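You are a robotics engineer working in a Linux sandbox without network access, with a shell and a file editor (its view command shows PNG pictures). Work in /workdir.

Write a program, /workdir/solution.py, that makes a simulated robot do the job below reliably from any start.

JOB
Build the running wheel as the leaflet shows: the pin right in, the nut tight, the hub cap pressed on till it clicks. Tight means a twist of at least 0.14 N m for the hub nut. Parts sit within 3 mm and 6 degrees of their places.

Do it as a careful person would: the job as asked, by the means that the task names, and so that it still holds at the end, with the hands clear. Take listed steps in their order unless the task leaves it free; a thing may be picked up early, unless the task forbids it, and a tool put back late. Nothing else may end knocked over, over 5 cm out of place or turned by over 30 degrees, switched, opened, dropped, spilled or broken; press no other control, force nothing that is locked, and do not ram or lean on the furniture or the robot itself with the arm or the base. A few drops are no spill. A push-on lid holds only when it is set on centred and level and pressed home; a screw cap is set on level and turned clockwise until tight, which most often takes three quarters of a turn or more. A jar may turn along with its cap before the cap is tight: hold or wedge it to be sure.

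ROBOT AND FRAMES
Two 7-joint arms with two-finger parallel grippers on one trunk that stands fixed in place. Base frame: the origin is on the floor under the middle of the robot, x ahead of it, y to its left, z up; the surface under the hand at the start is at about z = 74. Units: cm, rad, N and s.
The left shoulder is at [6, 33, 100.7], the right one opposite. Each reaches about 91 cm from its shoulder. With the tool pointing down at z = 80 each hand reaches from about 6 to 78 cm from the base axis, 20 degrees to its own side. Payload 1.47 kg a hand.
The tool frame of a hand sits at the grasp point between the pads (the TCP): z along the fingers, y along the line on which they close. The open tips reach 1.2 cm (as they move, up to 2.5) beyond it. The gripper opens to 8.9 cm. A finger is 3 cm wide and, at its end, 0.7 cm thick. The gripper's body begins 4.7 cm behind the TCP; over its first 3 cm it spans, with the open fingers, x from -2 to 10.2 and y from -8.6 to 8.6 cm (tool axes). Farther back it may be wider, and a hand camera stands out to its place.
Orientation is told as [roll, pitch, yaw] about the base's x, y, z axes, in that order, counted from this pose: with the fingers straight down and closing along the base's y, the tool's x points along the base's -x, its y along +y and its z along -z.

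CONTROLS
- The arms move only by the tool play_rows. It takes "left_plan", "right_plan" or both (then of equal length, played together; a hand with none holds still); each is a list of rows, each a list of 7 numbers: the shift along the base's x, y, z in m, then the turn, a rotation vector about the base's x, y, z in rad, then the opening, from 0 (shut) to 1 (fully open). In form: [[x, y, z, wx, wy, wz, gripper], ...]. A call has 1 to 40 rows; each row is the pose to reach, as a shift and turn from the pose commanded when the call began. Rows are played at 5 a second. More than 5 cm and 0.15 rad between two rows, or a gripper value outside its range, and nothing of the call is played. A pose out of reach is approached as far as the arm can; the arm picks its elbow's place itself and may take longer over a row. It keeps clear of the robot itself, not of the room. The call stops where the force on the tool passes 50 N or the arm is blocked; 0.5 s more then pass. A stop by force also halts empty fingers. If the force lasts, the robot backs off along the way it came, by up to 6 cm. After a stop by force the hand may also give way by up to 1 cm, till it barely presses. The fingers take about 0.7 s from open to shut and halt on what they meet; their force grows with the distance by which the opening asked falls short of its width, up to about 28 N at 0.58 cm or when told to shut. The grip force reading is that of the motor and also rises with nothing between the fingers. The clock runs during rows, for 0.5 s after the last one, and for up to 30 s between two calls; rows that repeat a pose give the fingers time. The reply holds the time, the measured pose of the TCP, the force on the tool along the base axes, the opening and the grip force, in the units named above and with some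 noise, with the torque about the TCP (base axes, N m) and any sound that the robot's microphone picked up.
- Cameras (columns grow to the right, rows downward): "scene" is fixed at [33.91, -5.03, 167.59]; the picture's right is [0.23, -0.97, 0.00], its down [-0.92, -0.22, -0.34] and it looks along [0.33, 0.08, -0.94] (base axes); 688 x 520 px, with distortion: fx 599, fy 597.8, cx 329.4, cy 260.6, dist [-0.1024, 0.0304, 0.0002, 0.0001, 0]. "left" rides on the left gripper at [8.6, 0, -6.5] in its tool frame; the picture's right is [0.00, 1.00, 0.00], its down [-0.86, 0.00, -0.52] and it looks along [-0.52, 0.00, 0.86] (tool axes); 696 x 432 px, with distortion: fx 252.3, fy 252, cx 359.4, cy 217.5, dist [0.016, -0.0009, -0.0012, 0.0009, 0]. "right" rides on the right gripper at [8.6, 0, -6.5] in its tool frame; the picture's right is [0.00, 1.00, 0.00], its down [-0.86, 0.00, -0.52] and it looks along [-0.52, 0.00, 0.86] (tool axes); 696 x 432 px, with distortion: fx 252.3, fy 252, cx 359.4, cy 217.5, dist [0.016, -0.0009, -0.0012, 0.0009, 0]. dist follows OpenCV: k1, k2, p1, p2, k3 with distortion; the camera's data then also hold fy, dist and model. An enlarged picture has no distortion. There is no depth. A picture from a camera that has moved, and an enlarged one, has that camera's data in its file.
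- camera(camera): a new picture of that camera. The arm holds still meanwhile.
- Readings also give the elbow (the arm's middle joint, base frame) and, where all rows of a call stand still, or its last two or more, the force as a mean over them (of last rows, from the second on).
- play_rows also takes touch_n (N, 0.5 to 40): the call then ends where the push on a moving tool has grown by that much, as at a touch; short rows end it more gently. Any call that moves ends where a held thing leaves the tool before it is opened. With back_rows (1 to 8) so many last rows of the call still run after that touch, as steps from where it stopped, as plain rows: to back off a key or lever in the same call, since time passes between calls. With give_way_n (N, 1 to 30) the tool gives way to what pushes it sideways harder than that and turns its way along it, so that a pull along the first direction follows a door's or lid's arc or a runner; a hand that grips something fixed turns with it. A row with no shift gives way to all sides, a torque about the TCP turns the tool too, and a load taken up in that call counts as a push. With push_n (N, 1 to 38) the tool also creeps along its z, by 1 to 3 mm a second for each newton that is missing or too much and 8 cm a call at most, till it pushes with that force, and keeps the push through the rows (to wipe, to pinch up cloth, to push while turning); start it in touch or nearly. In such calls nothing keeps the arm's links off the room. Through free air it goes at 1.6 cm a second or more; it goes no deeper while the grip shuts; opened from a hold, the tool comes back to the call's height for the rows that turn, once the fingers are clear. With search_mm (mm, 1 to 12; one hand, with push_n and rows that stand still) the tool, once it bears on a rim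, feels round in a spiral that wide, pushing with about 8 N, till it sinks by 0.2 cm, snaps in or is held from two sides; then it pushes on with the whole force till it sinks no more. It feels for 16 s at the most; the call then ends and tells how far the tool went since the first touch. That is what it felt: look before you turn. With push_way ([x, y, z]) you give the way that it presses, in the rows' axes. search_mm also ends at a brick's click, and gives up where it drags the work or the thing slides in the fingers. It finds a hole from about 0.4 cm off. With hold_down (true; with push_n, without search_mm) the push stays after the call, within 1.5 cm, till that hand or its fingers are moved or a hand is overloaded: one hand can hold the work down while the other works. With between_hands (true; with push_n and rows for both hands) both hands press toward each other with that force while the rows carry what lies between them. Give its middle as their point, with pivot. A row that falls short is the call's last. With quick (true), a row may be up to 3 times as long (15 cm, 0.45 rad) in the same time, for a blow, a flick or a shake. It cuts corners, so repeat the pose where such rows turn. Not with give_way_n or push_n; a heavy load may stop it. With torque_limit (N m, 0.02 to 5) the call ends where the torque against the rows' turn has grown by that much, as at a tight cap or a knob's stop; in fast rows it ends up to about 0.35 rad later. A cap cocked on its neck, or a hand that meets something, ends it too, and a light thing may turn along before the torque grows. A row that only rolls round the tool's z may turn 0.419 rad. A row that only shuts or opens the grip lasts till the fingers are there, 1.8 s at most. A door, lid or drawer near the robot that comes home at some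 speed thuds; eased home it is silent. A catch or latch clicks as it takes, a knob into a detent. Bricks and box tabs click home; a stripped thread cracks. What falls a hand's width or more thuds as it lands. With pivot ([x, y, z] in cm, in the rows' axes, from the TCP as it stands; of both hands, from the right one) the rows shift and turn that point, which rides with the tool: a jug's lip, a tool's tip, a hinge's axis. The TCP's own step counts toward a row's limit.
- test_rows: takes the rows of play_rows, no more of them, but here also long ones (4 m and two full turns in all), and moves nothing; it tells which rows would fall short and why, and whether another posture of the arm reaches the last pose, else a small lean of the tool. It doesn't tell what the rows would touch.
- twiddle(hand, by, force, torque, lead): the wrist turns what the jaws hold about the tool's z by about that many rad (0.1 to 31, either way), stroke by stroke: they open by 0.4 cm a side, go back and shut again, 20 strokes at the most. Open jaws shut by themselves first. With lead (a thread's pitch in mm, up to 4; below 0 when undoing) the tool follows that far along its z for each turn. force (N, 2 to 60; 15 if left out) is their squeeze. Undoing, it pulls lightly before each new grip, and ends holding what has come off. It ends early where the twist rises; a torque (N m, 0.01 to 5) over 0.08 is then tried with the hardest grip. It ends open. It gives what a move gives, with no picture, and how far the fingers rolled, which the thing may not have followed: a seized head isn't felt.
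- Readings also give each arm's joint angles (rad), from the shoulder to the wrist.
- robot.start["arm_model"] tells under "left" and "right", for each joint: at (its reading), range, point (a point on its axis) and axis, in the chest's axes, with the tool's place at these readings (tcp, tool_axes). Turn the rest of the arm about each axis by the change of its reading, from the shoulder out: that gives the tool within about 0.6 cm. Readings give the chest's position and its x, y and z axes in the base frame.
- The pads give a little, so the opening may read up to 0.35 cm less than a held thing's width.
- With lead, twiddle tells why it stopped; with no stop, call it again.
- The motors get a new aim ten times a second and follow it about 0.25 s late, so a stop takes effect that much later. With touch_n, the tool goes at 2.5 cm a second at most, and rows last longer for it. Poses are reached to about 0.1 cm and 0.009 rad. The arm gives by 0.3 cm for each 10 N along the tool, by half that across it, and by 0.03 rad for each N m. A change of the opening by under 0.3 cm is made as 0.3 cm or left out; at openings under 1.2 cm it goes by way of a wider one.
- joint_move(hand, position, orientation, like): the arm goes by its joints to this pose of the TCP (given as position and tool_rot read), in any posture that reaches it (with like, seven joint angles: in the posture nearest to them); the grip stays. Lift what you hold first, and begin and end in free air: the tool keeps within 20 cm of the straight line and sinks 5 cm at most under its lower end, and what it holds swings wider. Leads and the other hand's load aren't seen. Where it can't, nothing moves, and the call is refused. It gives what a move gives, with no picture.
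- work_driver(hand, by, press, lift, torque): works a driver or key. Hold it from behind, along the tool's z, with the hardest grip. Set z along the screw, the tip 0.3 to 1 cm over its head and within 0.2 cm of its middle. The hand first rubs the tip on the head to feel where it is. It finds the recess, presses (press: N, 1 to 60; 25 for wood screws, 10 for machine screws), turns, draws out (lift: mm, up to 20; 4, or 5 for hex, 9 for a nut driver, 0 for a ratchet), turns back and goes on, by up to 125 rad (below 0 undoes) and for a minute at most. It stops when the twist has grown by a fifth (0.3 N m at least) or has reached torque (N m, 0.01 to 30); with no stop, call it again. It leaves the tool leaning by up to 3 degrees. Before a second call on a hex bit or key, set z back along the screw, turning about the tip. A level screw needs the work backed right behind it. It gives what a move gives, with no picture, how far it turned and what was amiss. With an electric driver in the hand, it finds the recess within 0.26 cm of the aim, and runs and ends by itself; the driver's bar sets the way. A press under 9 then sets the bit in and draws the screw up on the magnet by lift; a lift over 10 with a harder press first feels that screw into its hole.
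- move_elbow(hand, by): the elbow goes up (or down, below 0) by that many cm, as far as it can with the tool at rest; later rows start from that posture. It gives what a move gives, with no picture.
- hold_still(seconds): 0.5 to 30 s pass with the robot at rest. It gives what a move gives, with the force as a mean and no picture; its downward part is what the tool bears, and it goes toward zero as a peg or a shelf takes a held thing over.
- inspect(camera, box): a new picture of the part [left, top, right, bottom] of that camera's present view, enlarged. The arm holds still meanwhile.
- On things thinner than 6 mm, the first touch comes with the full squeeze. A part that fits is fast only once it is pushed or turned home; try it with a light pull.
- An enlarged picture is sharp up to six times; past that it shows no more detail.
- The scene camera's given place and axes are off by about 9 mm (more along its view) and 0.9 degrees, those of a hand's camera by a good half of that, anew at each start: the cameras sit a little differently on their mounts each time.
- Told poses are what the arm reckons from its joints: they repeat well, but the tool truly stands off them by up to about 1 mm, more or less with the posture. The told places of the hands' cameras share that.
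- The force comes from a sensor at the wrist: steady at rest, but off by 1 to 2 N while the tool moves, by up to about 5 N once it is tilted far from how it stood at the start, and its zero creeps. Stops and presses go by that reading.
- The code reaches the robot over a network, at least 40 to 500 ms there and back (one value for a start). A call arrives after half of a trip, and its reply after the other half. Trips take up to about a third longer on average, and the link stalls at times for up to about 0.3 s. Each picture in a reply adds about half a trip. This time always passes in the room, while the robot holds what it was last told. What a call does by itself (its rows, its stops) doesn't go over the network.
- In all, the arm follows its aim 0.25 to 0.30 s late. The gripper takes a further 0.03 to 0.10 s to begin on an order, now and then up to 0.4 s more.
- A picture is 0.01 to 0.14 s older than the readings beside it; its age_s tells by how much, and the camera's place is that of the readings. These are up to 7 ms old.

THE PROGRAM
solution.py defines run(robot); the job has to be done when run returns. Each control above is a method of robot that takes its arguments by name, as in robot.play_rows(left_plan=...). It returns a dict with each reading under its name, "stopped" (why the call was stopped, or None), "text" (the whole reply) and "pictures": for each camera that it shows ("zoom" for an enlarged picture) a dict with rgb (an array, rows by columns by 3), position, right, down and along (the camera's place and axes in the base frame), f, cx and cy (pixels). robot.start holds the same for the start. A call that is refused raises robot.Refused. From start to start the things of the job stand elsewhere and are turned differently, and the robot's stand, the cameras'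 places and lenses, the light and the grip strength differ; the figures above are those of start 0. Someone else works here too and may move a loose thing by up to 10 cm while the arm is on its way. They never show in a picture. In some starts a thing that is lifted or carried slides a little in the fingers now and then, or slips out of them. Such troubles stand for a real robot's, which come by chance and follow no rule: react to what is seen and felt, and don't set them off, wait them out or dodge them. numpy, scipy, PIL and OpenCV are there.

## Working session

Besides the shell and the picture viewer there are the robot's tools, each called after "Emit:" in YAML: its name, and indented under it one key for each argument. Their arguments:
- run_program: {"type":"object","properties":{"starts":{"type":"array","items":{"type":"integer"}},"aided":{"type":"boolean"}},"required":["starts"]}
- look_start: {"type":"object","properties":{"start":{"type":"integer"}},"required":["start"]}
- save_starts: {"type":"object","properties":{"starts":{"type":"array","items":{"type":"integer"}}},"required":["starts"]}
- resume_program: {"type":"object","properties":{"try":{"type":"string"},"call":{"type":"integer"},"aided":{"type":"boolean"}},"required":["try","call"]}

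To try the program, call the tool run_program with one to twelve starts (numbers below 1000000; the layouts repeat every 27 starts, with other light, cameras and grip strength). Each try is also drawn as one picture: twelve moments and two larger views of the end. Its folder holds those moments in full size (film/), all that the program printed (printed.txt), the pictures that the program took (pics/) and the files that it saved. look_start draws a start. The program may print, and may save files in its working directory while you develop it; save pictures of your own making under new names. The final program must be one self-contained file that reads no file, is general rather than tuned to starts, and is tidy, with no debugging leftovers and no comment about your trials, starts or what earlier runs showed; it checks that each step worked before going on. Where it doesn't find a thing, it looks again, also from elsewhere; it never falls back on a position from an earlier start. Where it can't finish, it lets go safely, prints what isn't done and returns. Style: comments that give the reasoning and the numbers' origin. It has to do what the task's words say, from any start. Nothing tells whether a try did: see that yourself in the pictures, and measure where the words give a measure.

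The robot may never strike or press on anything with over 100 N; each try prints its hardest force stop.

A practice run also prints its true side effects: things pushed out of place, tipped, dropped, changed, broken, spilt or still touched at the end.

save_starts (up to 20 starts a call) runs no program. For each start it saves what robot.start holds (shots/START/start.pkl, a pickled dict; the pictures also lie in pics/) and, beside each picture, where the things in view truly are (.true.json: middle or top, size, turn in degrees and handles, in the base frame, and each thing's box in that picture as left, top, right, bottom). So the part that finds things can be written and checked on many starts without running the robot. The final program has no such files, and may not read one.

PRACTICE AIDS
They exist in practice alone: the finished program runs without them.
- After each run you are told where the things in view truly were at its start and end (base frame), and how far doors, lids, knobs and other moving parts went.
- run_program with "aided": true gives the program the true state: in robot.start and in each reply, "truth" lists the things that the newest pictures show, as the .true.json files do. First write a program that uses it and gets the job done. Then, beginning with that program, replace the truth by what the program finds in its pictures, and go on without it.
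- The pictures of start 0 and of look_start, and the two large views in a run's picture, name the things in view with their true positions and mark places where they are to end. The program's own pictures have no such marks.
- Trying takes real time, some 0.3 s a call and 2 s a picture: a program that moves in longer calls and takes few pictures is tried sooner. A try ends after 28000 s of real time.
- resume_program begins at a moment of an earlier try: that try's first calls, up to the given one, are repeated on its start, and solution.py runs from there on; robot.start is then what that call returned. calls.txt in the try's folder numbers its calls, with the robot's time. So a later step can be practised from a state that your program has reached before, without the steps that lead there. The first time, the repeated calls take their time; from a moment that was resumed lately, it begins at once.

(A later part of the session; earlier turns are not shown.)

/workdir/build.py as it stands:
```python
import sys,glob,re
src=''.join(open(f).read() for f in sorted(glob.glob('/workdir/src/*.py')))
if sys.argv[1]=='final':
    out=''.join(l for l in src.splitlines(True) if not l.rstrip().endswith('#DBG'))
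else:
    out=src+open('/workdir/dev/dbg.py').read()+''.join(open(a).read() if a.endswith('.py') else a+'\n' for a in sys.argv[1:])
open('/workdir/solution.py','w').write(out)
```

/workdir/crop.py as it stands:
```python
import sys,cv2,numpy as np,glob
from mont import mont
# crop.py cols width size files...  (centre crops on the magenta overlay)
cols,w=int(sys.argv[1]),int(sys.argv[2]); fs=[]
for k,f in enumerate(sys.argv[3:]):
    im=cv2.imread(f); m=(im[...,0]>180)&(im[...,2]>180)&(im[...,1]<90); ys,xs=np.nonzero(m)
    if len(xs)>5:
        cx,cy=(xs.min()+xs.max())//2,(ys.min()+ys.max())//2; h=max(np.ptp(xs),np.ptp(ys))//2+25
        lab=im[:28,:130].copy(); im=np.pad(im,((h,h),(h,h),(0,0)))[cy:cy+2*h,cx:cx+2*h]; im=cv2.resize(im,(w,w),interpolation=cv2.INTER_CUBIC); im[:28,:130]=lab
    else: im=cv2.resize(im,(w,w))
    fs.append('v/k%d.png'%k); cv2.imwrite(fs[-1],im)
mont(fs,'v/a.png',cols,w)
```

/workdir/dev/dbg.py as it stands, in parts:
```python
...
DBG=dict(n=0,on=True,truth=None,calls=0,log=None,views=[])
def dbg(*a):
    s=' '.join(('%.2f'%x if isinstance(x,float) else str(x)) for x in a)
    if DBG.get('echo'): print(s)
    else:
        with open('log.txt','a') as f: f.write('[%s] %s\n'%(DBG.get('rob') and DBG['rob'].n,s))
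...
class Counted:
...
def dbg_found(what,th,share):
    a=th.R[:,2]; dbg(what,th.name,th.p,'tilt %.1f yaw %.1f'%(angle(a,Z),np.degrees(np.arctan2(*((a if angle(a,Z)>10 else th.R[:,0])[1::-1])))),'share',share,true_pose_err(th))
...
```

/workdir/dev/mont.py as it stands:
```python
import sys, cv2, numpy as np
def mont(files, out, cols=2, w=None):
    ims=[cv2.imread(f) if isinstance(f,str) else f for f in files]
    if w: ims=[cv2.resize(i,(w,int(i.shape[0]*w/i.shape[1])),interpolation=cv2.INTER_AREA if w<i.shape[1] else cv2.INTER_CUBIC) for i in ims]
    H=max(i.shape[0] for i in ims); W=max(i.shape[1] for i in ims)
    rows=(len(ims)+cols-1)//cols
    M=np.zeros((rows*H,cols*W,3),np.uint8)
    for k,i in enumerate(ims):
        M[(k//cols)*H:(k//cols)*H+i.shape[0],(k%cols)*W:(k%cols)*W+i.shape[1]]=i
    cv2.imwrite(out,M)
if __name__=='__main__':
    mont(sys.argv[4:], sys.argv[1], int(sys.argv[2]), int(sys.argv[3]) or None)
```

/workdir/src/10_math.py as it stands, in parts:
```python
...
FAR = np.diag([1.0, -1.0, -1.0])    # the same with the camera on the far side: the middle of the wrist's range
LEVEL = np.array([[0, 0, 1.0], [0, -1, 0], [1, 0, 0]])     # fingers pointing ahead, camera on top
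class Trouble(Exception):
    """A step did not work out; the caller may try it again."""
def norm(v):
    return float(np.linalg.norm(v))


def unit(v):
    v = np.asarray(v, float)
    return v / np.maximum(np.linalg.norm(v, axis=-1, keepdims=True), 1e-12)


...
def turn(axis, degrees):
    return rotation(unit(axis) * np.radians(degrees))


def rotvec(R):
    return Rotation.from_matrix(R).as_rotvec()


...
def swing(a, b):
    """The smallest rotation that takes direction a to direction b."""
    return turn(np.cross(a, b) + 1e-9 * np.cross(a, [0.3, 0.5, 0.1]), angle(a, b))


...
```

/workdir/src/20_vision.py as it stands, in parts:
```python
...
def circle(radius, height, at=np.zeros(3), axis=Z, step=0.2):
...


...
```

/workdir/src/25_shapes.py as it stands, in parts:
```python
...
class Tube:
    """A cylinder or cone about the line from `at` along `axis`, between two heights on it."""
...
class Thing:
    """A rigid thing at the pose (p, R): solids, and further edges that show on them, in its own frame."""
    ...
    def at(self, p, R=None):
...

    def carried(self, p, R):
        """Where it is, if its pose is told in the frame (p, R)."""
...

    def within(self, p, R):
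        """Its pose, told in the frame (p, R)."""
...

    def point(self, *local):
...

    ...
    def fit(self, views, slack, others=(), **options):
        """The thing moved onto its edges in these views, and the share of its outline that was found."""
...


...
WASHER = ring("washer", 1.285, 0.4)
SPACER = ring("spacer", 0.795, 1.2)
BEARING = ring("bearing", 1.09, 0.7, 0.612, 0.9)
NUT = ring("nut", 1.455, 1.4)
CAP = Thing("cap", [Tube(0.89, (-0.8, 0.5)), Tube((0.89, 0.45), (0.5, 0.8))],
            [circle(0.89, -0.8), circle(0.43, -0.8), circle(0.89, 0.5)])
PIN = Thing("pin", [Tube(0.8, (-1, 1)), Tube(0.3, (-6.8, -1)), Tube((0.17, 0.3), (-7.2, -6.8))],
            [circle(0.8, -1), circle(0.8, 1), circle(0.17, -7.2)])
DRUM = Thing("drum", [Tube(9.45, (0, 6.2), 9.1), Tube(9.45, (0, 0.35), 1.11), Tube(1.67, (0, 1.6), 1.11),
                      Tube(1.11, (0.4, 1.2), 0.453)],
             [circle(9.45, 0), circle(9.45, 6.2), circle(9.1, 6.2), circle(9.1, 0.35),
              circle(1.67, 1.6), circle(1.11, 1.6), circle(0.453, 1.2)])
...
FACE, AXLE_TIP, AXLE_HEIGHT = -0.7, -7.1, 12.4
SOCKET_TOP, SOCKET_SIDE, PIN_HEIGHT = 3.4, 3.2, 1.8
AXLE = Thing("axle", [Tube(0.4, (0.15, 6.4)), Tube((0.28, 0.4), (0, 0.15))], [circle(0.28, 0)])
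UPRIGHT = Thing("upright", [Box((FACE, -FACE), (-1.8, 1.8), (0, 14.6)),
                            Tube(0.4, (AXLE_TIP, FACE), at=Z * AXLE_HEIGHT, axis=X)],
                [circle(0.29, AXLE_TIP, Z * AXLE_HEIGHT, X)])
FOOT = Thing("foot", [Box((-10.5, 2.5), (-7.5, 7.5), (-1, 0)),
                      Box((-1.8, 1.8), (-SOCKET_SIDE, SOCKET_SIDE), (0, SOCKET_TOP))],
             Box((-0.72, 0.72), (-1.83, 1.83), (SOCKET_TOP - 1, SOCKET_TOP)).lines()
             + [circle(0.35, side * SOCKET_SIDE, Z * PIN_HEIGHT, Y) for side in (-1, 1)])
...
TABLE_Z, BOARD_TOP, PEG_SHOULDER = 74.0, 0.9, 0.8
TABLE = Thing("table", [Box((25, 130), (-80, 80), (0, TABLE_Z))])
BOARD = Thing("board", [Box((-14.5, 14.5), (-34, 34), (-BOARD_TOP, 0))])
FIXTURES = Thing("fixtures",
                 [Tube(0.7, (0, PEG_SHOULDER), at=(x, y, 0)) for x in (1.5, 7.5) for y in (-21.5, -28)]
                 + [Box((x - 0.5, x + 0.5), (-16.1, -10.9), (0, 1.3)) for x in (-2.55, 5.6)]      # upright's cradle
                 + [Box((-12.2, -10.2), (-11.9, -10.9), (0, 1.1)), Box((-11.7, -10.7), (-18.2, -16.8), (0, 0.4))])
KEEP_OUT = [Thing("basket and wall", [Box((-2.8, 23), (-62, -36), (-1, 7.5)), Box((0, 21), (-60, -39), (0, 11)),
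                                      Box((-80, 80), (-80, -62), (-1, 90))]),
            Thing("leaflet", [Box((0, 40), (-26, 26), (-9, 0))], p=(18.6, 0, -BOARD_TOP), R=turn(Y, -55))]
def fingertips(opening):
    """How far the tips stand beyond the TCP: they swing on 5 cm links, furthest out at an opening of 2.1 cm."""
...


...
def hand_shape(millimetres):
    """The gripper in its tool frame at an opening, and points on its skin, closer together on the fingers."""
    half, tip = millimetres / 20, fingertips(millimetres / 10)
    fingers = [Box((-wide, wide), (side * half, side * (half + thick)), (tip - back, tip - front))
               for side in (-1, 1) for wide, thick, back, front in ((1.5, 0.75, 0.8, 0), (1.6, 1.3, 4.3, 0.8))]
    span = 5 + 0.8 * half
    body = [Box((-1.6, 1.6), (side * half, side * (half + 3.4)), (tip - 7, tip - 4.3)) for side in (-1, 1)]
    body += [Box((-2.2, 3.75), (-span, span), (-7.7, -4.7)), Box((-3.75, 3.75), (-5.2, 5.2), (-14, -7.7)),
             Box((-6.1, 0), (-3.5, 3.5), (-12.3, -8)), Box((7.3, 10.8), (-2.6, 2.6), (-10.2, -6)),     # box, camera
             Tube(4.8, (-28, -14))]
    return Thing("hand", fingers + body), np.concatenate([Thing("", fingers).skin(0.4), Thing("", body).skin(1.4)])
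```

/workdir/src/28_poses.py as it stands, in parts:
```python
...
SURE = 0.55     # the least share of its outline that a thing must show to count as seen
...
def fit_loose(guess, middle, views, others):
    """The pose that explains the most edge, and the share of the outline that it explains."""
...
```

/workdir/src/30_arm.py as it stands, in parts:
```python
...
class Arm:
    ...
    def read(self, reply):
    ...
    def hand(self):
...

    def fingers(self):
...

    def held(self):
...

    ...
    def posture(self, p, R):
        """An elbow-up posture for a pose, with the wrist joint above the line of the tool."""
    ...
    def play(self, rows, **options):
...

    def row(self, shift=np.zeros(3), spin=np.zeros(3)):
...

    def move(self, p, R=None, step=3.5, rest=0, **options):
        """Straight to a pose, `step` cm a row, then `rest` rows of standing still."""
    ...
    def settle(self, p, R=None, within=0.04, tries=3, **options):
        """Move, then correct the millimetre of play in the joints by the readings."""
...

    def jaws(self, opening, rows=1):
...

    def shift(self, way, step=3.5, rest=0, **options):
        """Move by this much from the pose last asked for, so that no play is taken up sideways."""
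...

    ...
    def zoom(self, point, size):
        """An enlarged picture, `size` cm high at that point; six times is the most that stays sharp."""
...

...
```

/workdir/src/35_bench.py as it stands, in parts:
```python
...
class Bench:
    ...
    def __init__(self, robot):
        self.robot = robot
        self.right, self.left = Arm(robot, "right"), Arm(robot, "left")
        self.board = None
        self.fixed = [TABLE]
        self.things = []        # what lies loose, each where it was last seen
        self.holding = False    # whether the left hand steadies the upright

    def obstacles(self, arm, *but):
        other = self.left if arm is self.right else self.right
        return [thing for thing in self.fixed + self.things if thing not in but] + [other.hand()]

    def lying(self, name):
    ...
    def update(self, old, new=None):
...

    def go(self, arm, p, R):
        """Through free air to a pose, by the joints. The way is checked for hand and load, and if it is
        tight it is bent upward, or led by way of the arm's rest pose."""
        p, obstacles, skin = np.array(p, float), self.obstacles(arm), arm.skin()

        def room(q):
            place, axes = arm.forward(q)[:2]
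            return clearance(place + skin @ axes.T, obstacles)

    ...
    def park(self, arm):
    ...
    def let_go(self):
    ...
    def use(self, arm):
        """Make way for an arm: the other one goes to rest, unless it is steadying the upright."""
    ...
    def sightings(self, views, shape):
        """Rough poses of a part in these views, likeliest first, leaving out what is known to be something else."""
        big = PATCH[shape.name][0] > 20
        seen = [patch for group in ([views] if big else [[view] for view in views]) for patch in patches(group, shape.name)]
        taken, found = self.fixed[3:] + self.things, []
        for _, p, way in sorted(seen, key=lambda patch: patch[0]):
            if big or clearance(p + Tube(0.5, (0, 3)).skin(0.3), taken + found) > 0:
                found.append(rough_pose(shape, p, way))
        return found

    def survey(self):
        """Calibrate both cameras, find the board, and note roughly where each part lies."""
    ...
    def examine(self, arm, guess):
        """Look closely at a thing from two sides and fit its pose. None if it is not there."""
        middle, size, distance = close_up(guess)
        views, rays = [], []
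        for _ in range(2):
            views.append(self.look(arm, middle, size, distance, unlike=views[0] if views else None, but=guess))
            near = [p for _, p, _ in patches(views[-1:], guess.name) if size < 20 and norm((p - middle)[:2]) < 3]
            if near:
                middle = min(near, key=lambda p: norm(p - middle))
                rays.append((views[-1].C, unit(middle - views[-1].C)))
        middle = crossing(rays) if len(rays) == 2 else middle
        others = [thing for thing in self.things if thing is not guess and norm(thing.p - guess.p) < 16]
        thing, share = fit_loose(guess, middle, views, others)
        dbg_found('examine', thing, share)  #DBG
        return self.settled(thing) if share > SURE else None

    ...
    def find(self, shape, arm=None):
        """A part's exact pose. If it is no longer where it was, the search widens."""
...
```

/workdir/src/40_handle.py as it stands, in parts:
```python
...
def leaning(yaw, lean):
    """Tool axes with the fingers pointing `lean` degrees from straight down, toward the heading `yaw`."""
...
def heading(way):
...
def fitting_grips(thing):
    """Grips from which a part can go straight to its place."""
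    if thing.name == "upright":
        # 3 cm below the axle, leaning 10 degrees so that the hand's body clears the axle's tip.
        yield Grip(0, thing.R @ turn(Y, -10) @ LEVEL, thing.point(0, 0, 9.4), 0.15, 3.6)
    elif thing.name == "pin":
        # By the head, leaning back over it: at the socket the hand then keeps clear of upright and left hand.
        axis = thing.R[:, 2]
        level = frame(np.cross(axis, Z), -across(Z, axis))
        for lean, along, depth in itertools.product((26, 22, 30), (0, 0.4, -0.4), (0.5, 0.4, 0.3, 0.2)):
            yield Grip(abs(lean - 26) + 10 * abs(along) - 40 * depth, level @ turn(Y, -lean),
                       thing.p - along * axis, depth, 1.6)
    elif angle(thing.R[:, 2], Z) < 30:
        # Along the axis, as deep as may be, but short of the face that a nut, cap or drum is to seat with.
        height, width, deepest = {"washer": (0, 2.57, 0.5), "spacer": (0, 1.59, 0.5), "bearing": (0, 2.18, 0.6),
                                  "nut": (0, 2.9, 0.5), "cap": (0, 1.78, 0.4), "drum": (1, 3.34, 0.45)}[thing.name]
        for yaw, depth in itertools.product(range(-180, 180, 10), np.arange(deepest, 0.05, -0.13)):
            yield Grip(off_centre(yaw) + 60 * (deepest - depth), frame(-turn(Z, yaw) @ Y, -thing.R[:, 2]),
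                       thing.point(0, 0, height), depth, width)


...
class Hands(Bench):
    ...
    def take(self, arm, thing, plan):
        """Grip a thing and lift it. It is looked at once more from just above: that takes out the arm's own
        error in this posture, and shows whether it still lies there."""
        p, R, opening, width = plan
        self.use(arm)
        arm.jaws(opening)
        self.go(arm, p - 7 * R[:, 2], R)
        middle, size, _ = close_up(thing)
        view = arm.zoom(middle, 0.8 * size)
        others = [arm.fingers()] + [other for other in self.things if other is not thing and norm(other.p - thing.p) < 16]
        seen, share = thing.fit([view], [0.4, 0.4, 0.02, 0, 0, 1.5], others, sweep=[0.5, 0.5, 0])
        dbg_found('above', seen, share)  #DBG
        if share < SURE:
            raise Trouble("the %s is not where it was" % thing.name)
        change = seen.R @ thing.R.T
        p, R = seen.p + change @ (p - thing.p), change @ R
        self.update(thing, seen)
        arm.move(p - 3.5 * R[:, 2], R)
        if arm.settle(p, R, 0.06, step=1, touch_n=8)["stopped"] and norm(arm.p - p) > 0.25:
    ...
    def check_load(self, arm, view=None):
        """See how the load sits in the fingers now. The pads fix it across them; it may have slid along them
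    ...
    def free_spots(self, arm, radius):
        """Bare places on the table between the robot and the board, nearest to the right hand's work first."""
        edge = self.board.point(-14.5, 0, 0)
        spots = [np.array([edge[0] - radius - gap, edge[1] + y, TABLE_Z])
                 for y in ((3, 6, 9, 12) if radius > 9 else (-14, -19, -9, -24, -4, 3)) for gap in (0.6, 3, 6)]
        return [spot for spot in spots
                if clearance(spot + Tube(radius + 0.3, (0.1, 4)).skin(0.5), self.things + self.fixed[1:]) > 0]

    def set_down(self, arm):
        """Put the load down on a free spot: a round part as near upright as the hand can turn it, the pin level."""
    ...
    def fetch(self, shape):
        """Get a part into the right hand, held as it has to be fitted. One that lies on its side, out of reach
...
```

```bash
cd /workdir; cat dev/e3.py; ls runs | tr '\n' ' '; grep -n "Rp\|lean" runs/014_start0/solution.py | tail -8 | cut -c1-220; tail -22 runs/014_start0/moves.txt | cut -c1-150; tail -5 runs/014_start0/log.txt
```

```text
def run(robot):
    robot,R,L=setup(robot,96); L.grip=R.grip=0
    np.set_printoptions(precision=2)
    R.move(R.p-3*X); r=robot.inspect(camera='right',box=[100,100,300,300]); print([k for k in r if 'right' in k])
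    cmd=None
    def go(*steps,rest=0):
        nonlocal cmd
        rows=[R.row(np.array(s,float)) for s in steps]; R.play(rows+rows[-1:]*rest)
        if cmd is None: cmd=R.p-steps[-1]
        cmd=cmd+steps[-1]; o=[R.p-cmd]
        for k in range(2): R.feel(); o.append(R.p-cmd)
        dbg('go',steps[-1],len(steps),rest,*o,np.degrees(rotvec(R.R@LEVEL.T)))
    go((-1,0,0)); go((1,0,0)); go((-1,0,0)); go((1,0,0)); go((.3,0,0)); go((.3,0,0)); go((.3,0,0)); go((.3,0,0))
    for s in ((0,0,0),(0,0,0),(0,.03,0),(0,.03,0),(0,.03,0),(0,0,.03),(0,0,.03),(0,0,.03)):
        s=np.array(s); go(s-.8*X,s-.6*X,s-.4*X,s-.2*X,s)
    for s in ((0,.1,0),(0,.1,0),(0,-.1,0),(0,0,.1),(0,0,-.1),(0,0,-.1)): go(s)
003_start0 004_start0 005_start0 006_start0 007_start0 008_start0 008_start1 008_start2 008_start4 009_start0 010_start0 011_start0 012_start0 013_start0 014_start0 015_start0 016_start0 017_start0 018_start15 018_start3 019_start0 020_start27 020_start32 020_start41 020_start42 020_start43 020_start53 022_start27 022_start32 022_start42 022_start53 [67] 95.7 r p[68.11 -2.95 79.75] z[ 0.    0.5  -0.87] y[-1. -0. -0.] op 1.60 F[ 0.1 -0.1  0.1] T[-0.04  0.02  0.01] q[0.33 0.85 0.   1.36 0.67 0.86 1.
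[67] 95.7 l p[68.52  9.13 90.79] z[ 0.02  0.   -1.  ] y[ 0. -1.  0.] op 3.60 F[-1.   0.9 19.1] T[-0.02  0.04 -0.04] q[ 0.35  0.75  0.02  1.13 -0.03  1
[68] 97.2 r p[68.35 -3.59 79.67] z[ 0.    0.5  -0.87] y[-1. -0. -0.] op 1.60 F[ 0.  -0.1  0.1] T[-0.02  0.02  0.01] q[0.32 0.86 0.   1.36 0.67 0.86 1.
[69] 98.6 r p[68.33 -2.9  79.59] z[ 0.    0.5  -0.87] y[-1. -0. -0.] op 1.60 F[-0.3 -0.1  0. ] T[-0.02 -0.02 -0.01] q[0.33 0.87 0.   1.35 0.67 0.86 1.
[71] 100.8 r p[68.31 -2.18 79.7 ] z[ 0.    0.5  -0.87] y[-1. -0. -0.] op 1.60 F[ 0.26 -0.34  0.08] T[-0.01  0.04  0.02] q[0.34 0.87 0.   1.34 0.67 0.8
[72] 102.6 r p[68.35 -1.43 79.67] z[ 0.    0.5  -0.87] y[-1. -0. -0.] op 1.60 F[-0.36 -0.24  0.37] T[ 0.   -0.05 -0.03] q[0.35 0.88 0.   1.32 0.66 0.8
[73] 104.1 r p[68.34 -0.91 79.71] z[ 0.    0.5  -0.87] y[-1. -0. -0.] op 1.60 F[-0.11 -0.38  0.01] T[0.02 0.02 0.01] q[0.35 0.89 0.   1.31 0.66 0.86 1
[74] 105.7 r p[68.31 -0.46 79.72] z[ 0.    0.5  -0.87] y[-1. -0. -0.] op 1.60 F[ 0.03 -0.3   0.03] T[0.01 0.01 0.  ] q[0.36 0.89 0.   1.3  0.66 0.86 1
[75] 107.8 r p[68.34  0.56 79.61] z[ 0.    0.5  -0.87] y[-1. -0. -0.] op 1.60 F[ 0.03 -0.29 -0.18] T[-0.01  0.01  0.03] q[0.37 0.91 0.   1.28 0.65 0.8
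[76] 109.7 r p[68.36  1.52 79.66] z[ 0.01  0.5  -0.87] y[-1.    0.   -0.01] op 1.60 F[ 0.   -0.28  0.15] T[ 0.01 -0.02 -0.02] q[0.39 0.92 0.   1.26 0.
[77] 111.9 r p[68.29  2.57 79.66] z[ 0.01  0.5  -0.87] y[-1.    0.   -0.01] op 1.60 F[ 0.45 -0.63 -0.09] T[-0.02 -0.04 -0.06] q[0.4  0.94 0.   1.23 0.
[78] 113.6 r p[68.32  3.08 79.71] z[ 0.    0.5  -0.87] y[-1. -0. -0.] op 1.60 F[-0.11 -0.23  0.02] T[-0.01  0.    0.01] q[0.41 0.94 0.   1.22 0.64 0.8
[79] 115.1 r p[68.37  3.41 79.71] z[ 0.01  0.5  -0.87] y[-1.    0.   -0.01] op 1.60 F[-1.   -3.11  1.48] T[-0.03  0.06  0.03] q[0.41 0.95 0.   1.2  0.
[80] 116.7 r p[68.4   3.45 79.71] z[ 0.    0.5  -0.87] y[-1. -0. -0.] op 1.60 F[-4.47 -8.93  3.12] T[-0.05  0.09  0.13] q[ 0.41  0.96 -0.    1.19  0.6
[81] 118.4 r p[68.43  3.53 79.73] z[ 0.    0.49 -0.87] y[-1.  0. -0.] op 1.60 F[ -7.17 -16.99   6.35] T[-0.1   0.17  0.23] q[ 0.42  0.96 -0.01  1.18  
[83] 120.7 r p[68.47  3.59 79.69] z[-0.    0.49 -0.87] y[-1. -0.  0.] op 3.48 F[-0.55 -0.77  0.26] T[-0.02  0.01  0.03] q[ 0.42  0.96 -0.01  1.18  0.6
[84] 122.2 r p[68.28  0.81 86.57] z[ 0.    0.5  -0.86] y[-1.  0. -0.] op 3.48 F[-0.1 -0.2  0.4] T[-0.01  0.01  0.  ] q[ 0.38  0.81 -0.02  1.26  0.62  
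[82]    T locking pin [68.5, 8.1, 77.8] -90.00 62 [76.7, 78.8]
[82]    T wheel foot [64.4, 9.3, 77.1] -90.00 0 [74.9, 79.3]
[86]    T wheel upright [65.3, 9.2, 83.2] -90.00 89 [75.9, 90.6]
[86]    T locking pin [68.5, 8.1, 77.7] -89.00 63 [76.7, 78.8]
[86]    T wheel foot [64.4, 9.3, 77.1] -90.00 0 [74.9, 79.3]
```

```bash
cd /workdir; python3 - <<'E'
s=open('src/40_handle.py').read()
s=s.replace("itertools.product((26, 22, 30), (0, 0.4, -0.4), (0.5, 0.4, 0.3, 0.2)):","itertools.product((26, 22), (0.3, 0, -0.3), (0.4, 0.25, 0.1, 0)):")
s=s.replace("abs(lean - 26) + 10 * abs(along) - 40 * depth","26 - lean - 10 * along - 40 * depth")
s=s.replace("self.things + self.fixed[1:]) > 0]","self.things + self.fixed[1:] + self.built()) > 0]")
s=s.replace('''        others = [arm.fingers()] + [other for other in self.things if other is not thing and norm(other.p - thing.p) < 16]
''','''        others = [arm.fingers()] + self.neighbours(thing)
''')
open('src/40_handle.py','w').write(s)
s=open('src/25_shapes.py').read()
s=s.replace("((1.5, 0.75, 0.8, 0), (1.6","((1.45, 0.75, 0.8, 0), (1.6")
s=s.replace('''AXLE = Thing("axle", [Tube(0.4, (0.15, 6.4)), Tube((0.28, 0.4), (0, 0.15))], [circle(0.28, 0)])
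''','''AXLE_END = Thing("axle", [Tube(0.4, (AXLE_TIP + 0.12, AXLE_TIP + 1.6), at=Z * AXLE_HEIGHT, axis=X)],
                 [circle(0.28, AXLE_TIP, Z * AXLE_HEIGHT, X, 0.07)])
''')
s=s.replace("Tube(0.4, (AXLE_TIP, FACE), at","Tube(0.4, (AXLE_TIP + 0.12, FACE), at").replace("circle(0.29, AXLE_TIP","circle(0.28, AXLE_TIP")
open('src/25_shapes.py','w').write(s)
s=open('src/35_bench.py').read()
s=s.replace('''        self.holding = False    #''','''        self.stand = None       # the frame of foot and upright, once they are joined
        self.joined = []        # what has been put together, told in that frame
        self.holding = False    #''')
s=s.replace('''        return [thing for thing in self.fixed + self.things if thing not in but] + [other.hand()]
''','''        return [thing for thing in self.fixed + self.things if thing not in but] + self.built() + [other.hand()]

    def built(self):
        return [part.carried(self.stand.p, self.stand.R) for part in self.joined]

    def neighbours(self, thing):
        """What may hide some of a loose thing."""
        return [other for other in self.things + self.built() if other is not thing and other.distance(thing.p) < 10]
''')
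s=s.replace('''        others = [thing for thing in self.things if thing is not guess and norm(thing.p - guess.p) < 16]
        thing, share = fit_loose(guess, middle, views, others)
''','''        thing, share = fit_loose(guess, middle, views, self.neighbours(guess))
''')
s=s.replace("taken, found = self.fixed[3:] + self.things, []","taken, found = self.fixed[3:] + self.things + self.built(), []")
s=s.replace('''    def go(self, arm, p, R):''','''    def go(self, arm, p, R):''')
open('src/35_bench.py','w').write(s)
E
cat > src/50_build.py <<'E'


# ---------------------------------------------------------------- the leaflet's steps

ON_AXLE = turn(Y, -90)                      # axes of a round part on the axle, in the stand's frame
STEADY_AT = np.array([FACE + 2.0, 0, 14.8])  # the left TCP on the upright, set back so that the drum clears the hand
HOME = {"washer": 0.2, "spacer": 0.6, "bearing": 0.35, "nut": 0.7, "cap": 0.8, "drum": 0}    # origin to leading face


class Builder(Hands):
    def aim(self, place, nominal):
        """The right tool's pose, near the axes `nominal`, that brings its load to the pose `place`."""
        load = self.right.load
        R = swing(nominal @ load.R[:, 2], place.R[:, 2]) @ nominal
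        return place.p - R @ load.p, R

    def draw_back(self, way):
        self.right.shift(self.stand.R @ np.array(way, float), 2)

    # Steps 1 and 2.

    def sight_foot(self):
        """The foot's pose, seen from close to the posture in which the upright will go in."""
        arm = self.right
        for attempt in range(3):
            foot = self.find(FOOT) if attempt or not self.lying("foot") else self.lying("foot")[0]
            self.use(arm)
            R = foot.R @ arm.load.R.T
            self.go(arm, foot.point(-13, -10, SOCKET_TOP + 5) - R @ arm.load.p, R)
            self.check_load(arm)
            view = arm.zoom(foot.point(-3, 0, 1), 15)
            seen, share = foot.at(foot.p * [1, 1, 0] + (TABLE_Z + BOARD_TOP + 1) * Z).fit(
                [view], [1, 1, 0.03, 0, 0, 3], [arm.hand(), arm.held()] + self.neighbours(foot), sweep=[1.5, 1.5, 0])
            dbg_found('side', seen, share)  #DBG
            if share > SURE:
                return self.update(foot, seen)
        raise Trouble("the foot could not be sighted")

    def raise_upright(self):
        arm = self.right
        if arm.load is None:
            self.fetch(UPRIGHT)
        foot = self.sight_foot()
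        R = foot.R @ arm.load.R.T
        # The upright's chamfers forgive 1.5 mm; a miss lands on the socket's rim and is tried a little aside.
        for x, y in (0, 0), (0.17, 0), (-0.17, 0), (0, 0.17), (0, -0.17):
            p = foot.point(x, y, 0) - R @ arm.load.p
            arm.move(p + (SOCKET_TOP + 2.5) * Z, R)
            arm.settle(p + (SOCKET_TOP + 0.5) * Z, R, step=1)
            arm.shift(-(SOCKET_TOP + 0.7) * Z, 0.3, touch_n=8)
            dbg('socket', x, y, arm.p - p, arm.force)  #DBG
            if arm.p[2] - p[2] < 0.5:
                break
            arm.move(p + (SOCKET_TOP + 1) * Z, R, step=0.5)
        else:
            arm.move(p + (SOCKET_TOP + 5) * Z, R)
            raise Trouble("the upright did not go into the socket")
        # The foot is loose. If the left hand would not reach the upright, the stand is slid toward it.
        upright = arm.held()
        toward = unit((self.left.points[0] - upright.p) * [1, 1, 0])
        for distance in np.arange(0, 15, 0.5):
            top = upright.point(*STEADY_AT) + distance * toward
            if self.left.posture(top + 3 * Z - 0.3 * toward, upright.R @ FAR) is not None:
                break
        if distance:
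            arm.shift(0.25 * Z)
            arm.shift(distance * toward, 0.4)
        dbg('slid', distance)  #DBG
        self.update(foot)
        self.stand, self.joined = arm.held().at(arm.held().p * [1, 1, 0] + foot.p[2] * Z, foot.R), [FOOT, UPRIGHT]
        arm.load = None
        arm.jaws(6, 3)
        self.draw_back([-12, 0, 1])

    # The left hand keeps the loose stand from sliding and tipping while parts are pushed on.

    def steady(self):
        if self.holding:
            return
        arm = self.left
        self.park(self.right)
        if arm.load is not None:
            self.set_down(arm)
        arm.jaws(6)
        self.go(arm, self.stand.point(*STEADY_AT) + [-3, 1, 7], self.stand.R @ FAR)
        view = arm.zoom(self.stand.point(-1, 0, 11), 12)
        upright, share = UPRIGHT.at(self.stand.p, self.stand.R).fit(
            [view], [1, 1, 0.03, 0.5, 0.5, 2], [arm.hand()] + self.built()[:1] + self.built()[2:], sweep=[1.5, 1.5, 0])
        dbg_found('steady', upright, share)  #DBG
        if share > SURE:
            self.stand = upright
        p, R = self.stand.point(*STEADY_AT), leaning(heading(self.stand.R[:, 0]), 0)
        arm.move(p + 3 * Z, R)
        arm.settle(p, R, 0.06, step=1, touch_n=10)
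        arm.jaws(0, 2)
        self.holding = True
        if abs(arm.opening - 3.5) > 0.35:
            self.let_go()
            raise Trouble("the left hand did not get hold of the upright")
        arm.play([arm.row()] * 8, push_n=15, hold_down=True)
        dbg('held', arm.p - p, arm.force)  #DBG
        self.sight_stand()

    def sight_stand(self):
        """Foot and upright, from two sides with the right camera; this gives the axle's direction."""
        arm, views = self.right, []
        for offset in (-16, -9, 1), (-17, 2, -2):
            self.go(arm, self.stand.point(*offset) + (AXLE_HEIGHT + 1) * Z, self.stand.R @ LEVEL)
            views.append(arm.zoom(self.stand.point(-3, 0, 10), 13))
        others = [self.left.hand()] + self.built()[:1] + self.built()[2:]
        stand, share = UPRIGHT.at(self.stand.p, self.stand.R).fit(views, [1, 1, 0.2, 1, 2, 3], others, sweep=[1, 1, 0])
        dbg_found('stand', stand, share); dbg('   ', np.degrees(rotvec(stand.R)))  #DBG
        if share < SURE:
            raise Trouble("the upright is not where it was put")
        self.stand = stand

    # Step 3.

    def insert_pin(self):
        arm = self.right
        self.steady()
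        if arm.load is None:
            self.fetch(PIN)
        foot = FOOT.at(self.stand.p * [1, 1, 0] + (TABLE_Z + BOARD_TOP + 1) * Z, leaning(heading(self.stand.R[:, 0]), 0) @ FAR)
        home = PIN.at([0, -SOCKET_SIDE - 1, PIN_HEIGHT], turn(X, 90))

        def pose(out):
            """The tool's pose with the pin that far from home."""
            return self.aim(home.at(home.p - out * Y).carried(foot.p, foot.R), foot.R @ leaning(-90, -26))

        self.go(arm, pose(9)[0] + 6 * Z, pose(9)[1])
        views = [arm.zoom(foot.point(0, -SOCKET_SIDE, 1.5), 9)]
        for attempt in range(3):
            arm.move(*pose(7.2), step=1.5)
            views[1:] = [arm.zoom(foot.point(0, -SOCKET_SIDE - 1.5, 1.8), 7)]
            self.check_load(arm, views[1])
            foot, share = foot.fit(views, [0.5, 0.5, 0.1, 0, 0, 1], [arm.fingers(), arm.held(), self.built()[1]],
                                   sweep=[0.6, 0.6, 0])
            dbg_found('hole', foot, share)  #DBG
            arm.settle(*pose(6.6), step=0.5)
            arm.shift(6.0 * foot.R[:, 1], 0.3, touch_n=6)
            out = (home.carried(foot.p, foot.R).p - arm.held().p) @ foot.R[:, 1]
            dbg('pin out', out, arm.force)  #DBG
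            if out < 1.4:
                break
        else:
            arm.move(*pose(9), step=0.5)
            raise Trouble("the pin did not go into its hole")
        # The fingers stand out past the head, so the last bit is pushed with their shut tips.
        arm.load, R = None, arm.R
        self.joined.append(home)
        arm.jaws(2.8, 2)
        corner = foot.point(0, -SOCKET_SIDE - 2, PIN_HEIGHT + 0.2) - R @ [-1.45, 0, fingertips(0)]
        arm.move(corner - (out + 0.8) * foot.R[:, 1], R, step=1)
        arm.jaws(0, 2)
        arm.shift((out + 1.3) * foot.R[:, 1], 0.2, touch_n=10)
        dbg('pin pushed', arm.p - corner, arm.force)  #DBG
        arm.shift(-3 * foot.R[:, 1] + Z, 1)
        arm.jaws(5)
        pin, share = home.carried(foot.p, foot.R).fit([arm.zoom(foot.point(*home.p), 6)], [0.05, 1, 0.03, 0, 0, 0],
                                                      [foot, arm.fingers()], axes=foot.R, sweep=[0, 1.5, 0])
        dbg('pin seen', pin.within(foot.p, foot.R).p - home.p, share)  #DBG
        arm.shift(-3 * foot.R[:, 1] + 8 * Z)

    # Steps 4 to 11.

    def seat(self, shape):
        """Where a part belongs on the axle, in the stand's frame: against the parts that are on it already."""
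        x = FACE
        for part in self.joined[3:]:
            x -= 0 if part.name == "drum" else 2 * HOME[part.name]
            x -= 0.8 * (part.name == "drum")        # the web between the drum's two bearing pockets
        return shape.at([x - HOME[shape.name] + 0.4 * (shape.name == "drum"), 0, AXLE_HEIGHT], ON_AXLE)

    def before_tip(self, gap):
        """The tool's pose with the load's leading face that far before the axle's tip."""
        load = self.right.load
        place = load.at([AXLE_TIP - gap - HOME[load.name], 0, AXLE_HEIGHT], ON_AXLE)
        return self.aim(place.carried(self.stand.p, self.stand.R), self.stand.R @ LEVEL)

    def sight_tip(self, views):
        arm = self.right
        others = [arm.fingers()] + ([arm.held()] if arm.load else []) + self.built()[3:]
        end, share = AXLE_END.at(self.stand.p, self.stand.R).fit(views, [0.2, 0.3, 0.3, 0, 0, 0], others,
                                                                 sweep=[0, 0.5, 0.5], reaches=(8, 5, 3))
        dbg('tip', end.p - self.stand.p, share, end.point(AXLE_TIP, 0, AXLE_HEIGHT))  #DBG
        if share < SURE:
            raise Trouble("the axle's tip was not seen")
        self.stand = self.stand.at(end.p)

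    def line_up(self):
        """Bring the load before the axle's tip. The tip is seen end on from further back, and then together
        with the load, so that what error there is in the camera's place is the same for both."""
        arm = self.right
        p, R = self.before_tip(7)
        self.go(arm, p - 3 * Z, R)
        views = [arm.zoom(self.stand.point(AXLE_TIP + 0.5, 0, AXLE_HEIGHT), 5)]
        arm.move(*self.before_tip(1.3), step=2)
        views.append(arm.zoom(self.stand.point(AXLE_TIP - 0.8, 0, AXLE_HEIGHT), 5))
        self.check_load(arm, views[1])
        self.sight_tip(views)
        arm.settle(*self.before_tip(0.4), step=0.5)

    def depth(self):
        """How far the load's leading face is past the axle's tip."""
        load = self.right.held().within(self.stand.p, self.stand.R)
        return load.p[0] + HOME[load.name] - AXLE_TIP

    def slide_on(self, shape):
        arm = self.right
        if arm.load is None:
            self.fetch(shape)
        self.steady()
        seat = self.seat(shape)
        for attempt in range(3):
            self.line_up()
            along = self.stand.R[:, 0]
            arm.shift(1.6 * along, 0.2, touch_n=4)
            dbg('entered', self.depth(), arm.force)  #DBG
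            if self.depth() > 0.9:
                break
            arm.shift(-2 * along, 0.5)
        else:
            raise Trouble("the %s did not go on the axle" % shape.name)
        arm.shift((seat.p[0] + HOME[shape.name] - AXLE_TIP - self.depth() - 0.8) * along, 0.4, touch_n=10)
        dbg('slid', self.depth(), arm.force)  #DBG
        self.push_home(seat)

    def push_home(self, seat):
        """Let go of a part that hangs on the axle, and push it to its seat with the fingertips astride the axle."""
        arm, along = self.right, self.stand.R[:, 0]
        rear = self.right.held().within(self.stand.p, self.stand.R).p[0] - HOME[seat.name]
        arm.load = None
        self.joined.append(seat)
        arm.jaws(arm.opening + 0.9, 2)

        def tips_at(x):
            return self.stand.point(x - fingertips(1.15), 0, AXLE_HEIGHT), self.stand.R @ LEVEL

        arm.move(*tips_at(rear - 0.5), step=0.6)
        arm.jaws(1.15, 2)
        goal = seat.p[0] - HOME[seat.name]
        arm.shift((goal - rear + 1.1) * along, 0.2, touch_n=5)
        dbg('home', (arm.p - tips_at(goal)[0]) @ along, arm.force)  #DBG
        arm.move(*tips_at(AXLE_TIP - 1.5), step=1)
        arm.jaws(4.5)
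        view = arm.zoom(self.stand.point(*seat.p), 6)
        seen, share = seat.carried(self.stand.p, self.stand.R).fit(
            [view], [0.5, 0.04, 0.04, 0, 2, 2], [arm.fingers()] + self.built()[:-1], axes=self.stand.R, sweep=[1, 0, 0])
        dbg('seen', seen.within(self.stand.p, self.stand.R).p - seat.p, share)  #DBG
        self.draw_back([-7, 0, 0])
E
cat > dev/e5.py <<'E'
def tr(b,*names):
    r=b.robot.camera(camera='scene')
    for t in r['truth']:
        if any(n in t['name'] for n in names): dbg('   T',t['name'],t.get('centre'),t.get('yaw'),t.get('tilt'))
def save(b,name):
    st={k:v for k,v in b.__dict__.items() if k not in('robot','right','left')}
    def enc(o):
        if isinstance(o,Thing): return ('T',o.name,o.p,o.R)
        if isinstance(o,list): return [enc(x) for x in o]
        return o
    pickle.dump(dict(n=b.robot.n,st={k:enc(v) for k,v in st.items()},arms={a.side:{k:enc(v) for k,v in a.__dict__.items() if k in('camera_at','camera_axes','grip','load')} for a in (b.left,b.right)},start={k:b.robot.start[k] for k in('arm_model','pictures','chest axes','chest position')}),open(name+'.pkl','wb')); dbg('SAVED',name)
def restore(robot,path):
    S=pickle.load(open(path,'rb')); shapes={t.name:t for t in [WASHER,SPACER,BEARING,NUT,CAP,PIN,DRUM,UPRIGHT,FOOT,TABLE,BOARD,FIXTURES]+KEEP_OUT}
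    def dec(o):
        if isinstance(o,tuple) and o[0]=='T': return shapes[o[1]].at(o[2],o[3])
        if isinstance(o,list): return [dec(x) for x in o]
        return o
    robot.start.update(S['start']); b=Builder(Counted(robot,S['n']))
    b.__dict__.update({k:dec(v) for k,v in S['st'].items()}); b.fixed[0]=TABLE
    for a in (b.left,b.right): a.__dict__.update({k:dec(v) for k,v in S['arms'][a.side].items()})
    return b
E
cat > dev/e6.py <<'E'
def run(robot):
    t0=time.time(); b=Builder(Counted(robot))
    try:
        b.survey(); save(b,'s0')
        b.raise_upright(); tr(b,'upright','foot'); save(b,'s1')
        b.insert_pin(); tr(b,'upright','foot','pin'); save(b,'s2')
        for s in WASHER,SPACER,BEARING: b.slide_on(s); tr(b,'upright',s.name); save(b,'s_'+s.name)
    except Exception: dbg(traceback.format_exc()); print('EXC')
    dbg('wall',time.time()-t0)
E
python3 build.py dev/e5.py dev/e6.py; python3 -c "import solution"
cat > lg.sh <<'E'
#!/bin/bash
for d in runs/$1_start${2:-*}; do echo "== $d"; grep -v '\] go \|cal \[\|^ *[~^]*$' $d/log.txt | cut -c1-${3:-170}; done
E
chmod +x lg.sh
```

```text
(no output)
```

Emit:
run_program:
  starts: [32]
  aided: true

```text
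start 32: the program ran to its end; ended at 125 s after 96 calls; force stops 0; side effects: runner upright is still touched; picture: runs/023_start32/film.png
truly, at the start (base frame, cm): wheel upright middle [63.7, -4.2, 79.8], turned -90.0 degrees; locking pin middle [46.0, -3.7, 74.6], turned -69.0 degrees; nylon washer middle [70.5, -12.2, 75.9], turned -90.0 degrees; nylon washer middle [70.5, -18.7, 75.9], turned -90.0 degrees; axle spacer middle [59.5, -9.4, 75.5], turned -85.0 degrees; ball bearing middle [64.5, -12.2, 76.0], turned -90.0 degrees; ball bearing middle [64.5, -18.7, 76.0], turned -90.0 degrees; wheel drum middle [59.3, 31.0, 78.0], turned 89.0 degrees; hub nut middle [60.3, -20.9, 75.6], turned -16.0 degrees; hub cap middle [45.2, -21.5, 74.8], turned -89.0 degrees; blue t-shirt middle [73.2, -38.7, 77.5], its own corners (two of the hem, then the upper outer ends) [[65.5, -39.4, 74.5], [72.7, -38.5, 74.5], [78.3, -48.8, 74.5], [67.8, -31.2, 74.5]], the middle of its top edge [81.8, -41.1, 74.9], 20% lying open; laundry basket middle [73.0, -40.0, 78.0], turned -90.0 degrees; running wheel work board middle [63.0, 9.3, 75.1], turned -90.0 degrees; wheel foot middle [64.0, 9.3, 77.1], turned -90.0 degrees
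truly, at the end (base frame, cm): wheel upright middle [64.8, 9.1, 83.2], turned -90.0 degrees; locking pin middle [46.0, -3.7, 74.6], turned -69.0 degrees; nylon washer middle [70.5, -12.2, 75.9], turned -90.0 degrees; nylon washer middle [70.5, -18.7, 75.9], turned -90.0 degrees; axle spacer middle [59.5, -9.4, 75.5], turned -85.0 degrees; ball bearing middle [64.5, -12.2, 76.0], turned -90.0 degrees; ball bearing middle [64.5, -18.7, 76.0], turned -90.0 degrees; wheel drum middle [59.3, 31.0, 78.0], turned 89.0 degrees; hub nut middle [60.3, -20.9, 75.6], turned -16.0 degrees; hub cap middle [45.2, -21.5, 74.8], turned -89.0 degrees; wheel foot middle [64.0, 9.2, 77.1], turned -90.0 degrees; running wheel work board middle [63.0, 9.3, 75.1], turned -90.0 degrees; leaflet middle [89.3, 8.1, 87.3], turned -90.0 degrees; blue t-shirt middle [73.2, -38.7, 77.5], its own corners (two of the hem, then the upper outer ends) [[65.5, -39.4, 74.5], [72.7, -38.5, 74.5], [78.3, -48.8, 74.5], [67.8, -31.2, 74.5]], the middle of its top edge [81.8, -41.1, 74.9], 20% lying open
EXC
```

```bash
cd /workdir; ./lg.sh 023
```

```text
== runs/023_start32
[22] board [62.9   9.35 74.9 ] [ 1. -0. -0.] 0.41
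[22] survey drum(59,32) foot(68,9) upright(56,-4) pin(47,-7) nut(60,-21) washer(71,-12) washer(71,-19) bearing(65,-12) bearing(64,-19) cap(45,-21) spacer(59,-10)
[28] true_up [ 70.5 -12.2  75.9] [ 70.46 -12.19  75.9 ] 1.00 1.00 [ 0.05 -0.09  0.02]
[28] SAVED s0
[34] examine upright [56.38 -4.18 76.9 ] tilt 91.6 yaw 0.1 share 0.78 err [0.07 0.02 0.09] (true tilt 0 yaw -90.0)
[34] grip upright z [ 0.17  0.   -0.98] y [ 0. -1. -0.] depth 0.15 gap 1.40
[38] above upright [56.33 -4.18 76.6 ] tilt 90.0 yaw 0.1 share 0.76 err [-0.07  0.02  0.  ] (true tilt 0 yaw -90.0)
[47] load upright [-9.22 -0.01  0.62] moved [ 0.01 -0.01 -0.15] turned [-0.23 -1.35 -0.04] share 0.89 op 3.60
[51] load upright [-9.21 -0.04  0.63] moved [ 0.01 -0.03  0.  ] turned [-0.08  0.04  0.14] share 0.90 op 3.60
[52] side foot [68.05  9.2  75.88] tilt 0.0 yaw 0.9 share 0.62 err [ 0.05 -0.16 -0.02] (true tilt 0 yaw -90.0)
[57] socket 0 0 [0.05 0.07 3.29] [ 0.4 -0.1  0. ]
[62] socket 0.17 0 [ 0.07 -0.03  3.29] [ 0.3 -0.2  0.2]
[68] socket -0.17 0 [ 0.04  0.   -0.08] [0.9 1.1 1. ]
[68] slid 0.00
[71]    T wheel upright [64.7, 9.2, 83.2] -90.00 91
[71]    T wheel foot [63.9, 9.2, 77.1] -90.00 0
[71] SAVED s1
[76] steady upright [67.63  9.21 75.85] tilt 0.3 yaw -0.0 share 0.70 err [-0.22  0.02 -0.03] (true tilt 91 yaw -90.0)
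[80] held [ 0.16 -0.05  0.  ] [-2.65  0.99 12.57]
[86] stand upright [67.77  9.17 75.78] tilt 1.8 yaw 0.3 share 0.75 err [-0.   -0.03 -0.03] (true tilt 90 yaw -90.0)
[86]     [-0.09  1.79  0.27]
[92] examine pin [47.16 -6.66 74.8 ] tilt 82.3 yaw -67.0 share 0.67 err [-0.04 -0.13 -0.21] (true tilt 5 yaw -69.0)
[92] grip pin z [ 0.  0. -1.] y [-0.92 -0.39  0.  ] depth 0.20 gap 0.70
[96] above pin [47.15 -6.48 74.8 ] tilt 82.3 yaw -66.1 share 0.46 err [-0.1   0.03 -0.22] (true tilt 5 yaw -69.0)
[96] Traceback (most recent call last):
  File "solution.py", line 1489, in run
    b.insert_pin(); tr(b,'upright','foot','pin'); save(b,'s2')
  File "solution.py", line 1272, in insert_pin
    self.fetch(PIN)
  File "solution.py", line 1136, in fetch
    self.relocate(thing)
  File "solution.py", line 1146, in relocate
    self.take(arm, thing, plan)
  File "solution.py", line 1050, in take
    raise Trouble("the %s is not where it was" % thing.name)
<run_path>.Trouble: the pin is not where it was
[96] wall 203.55
```

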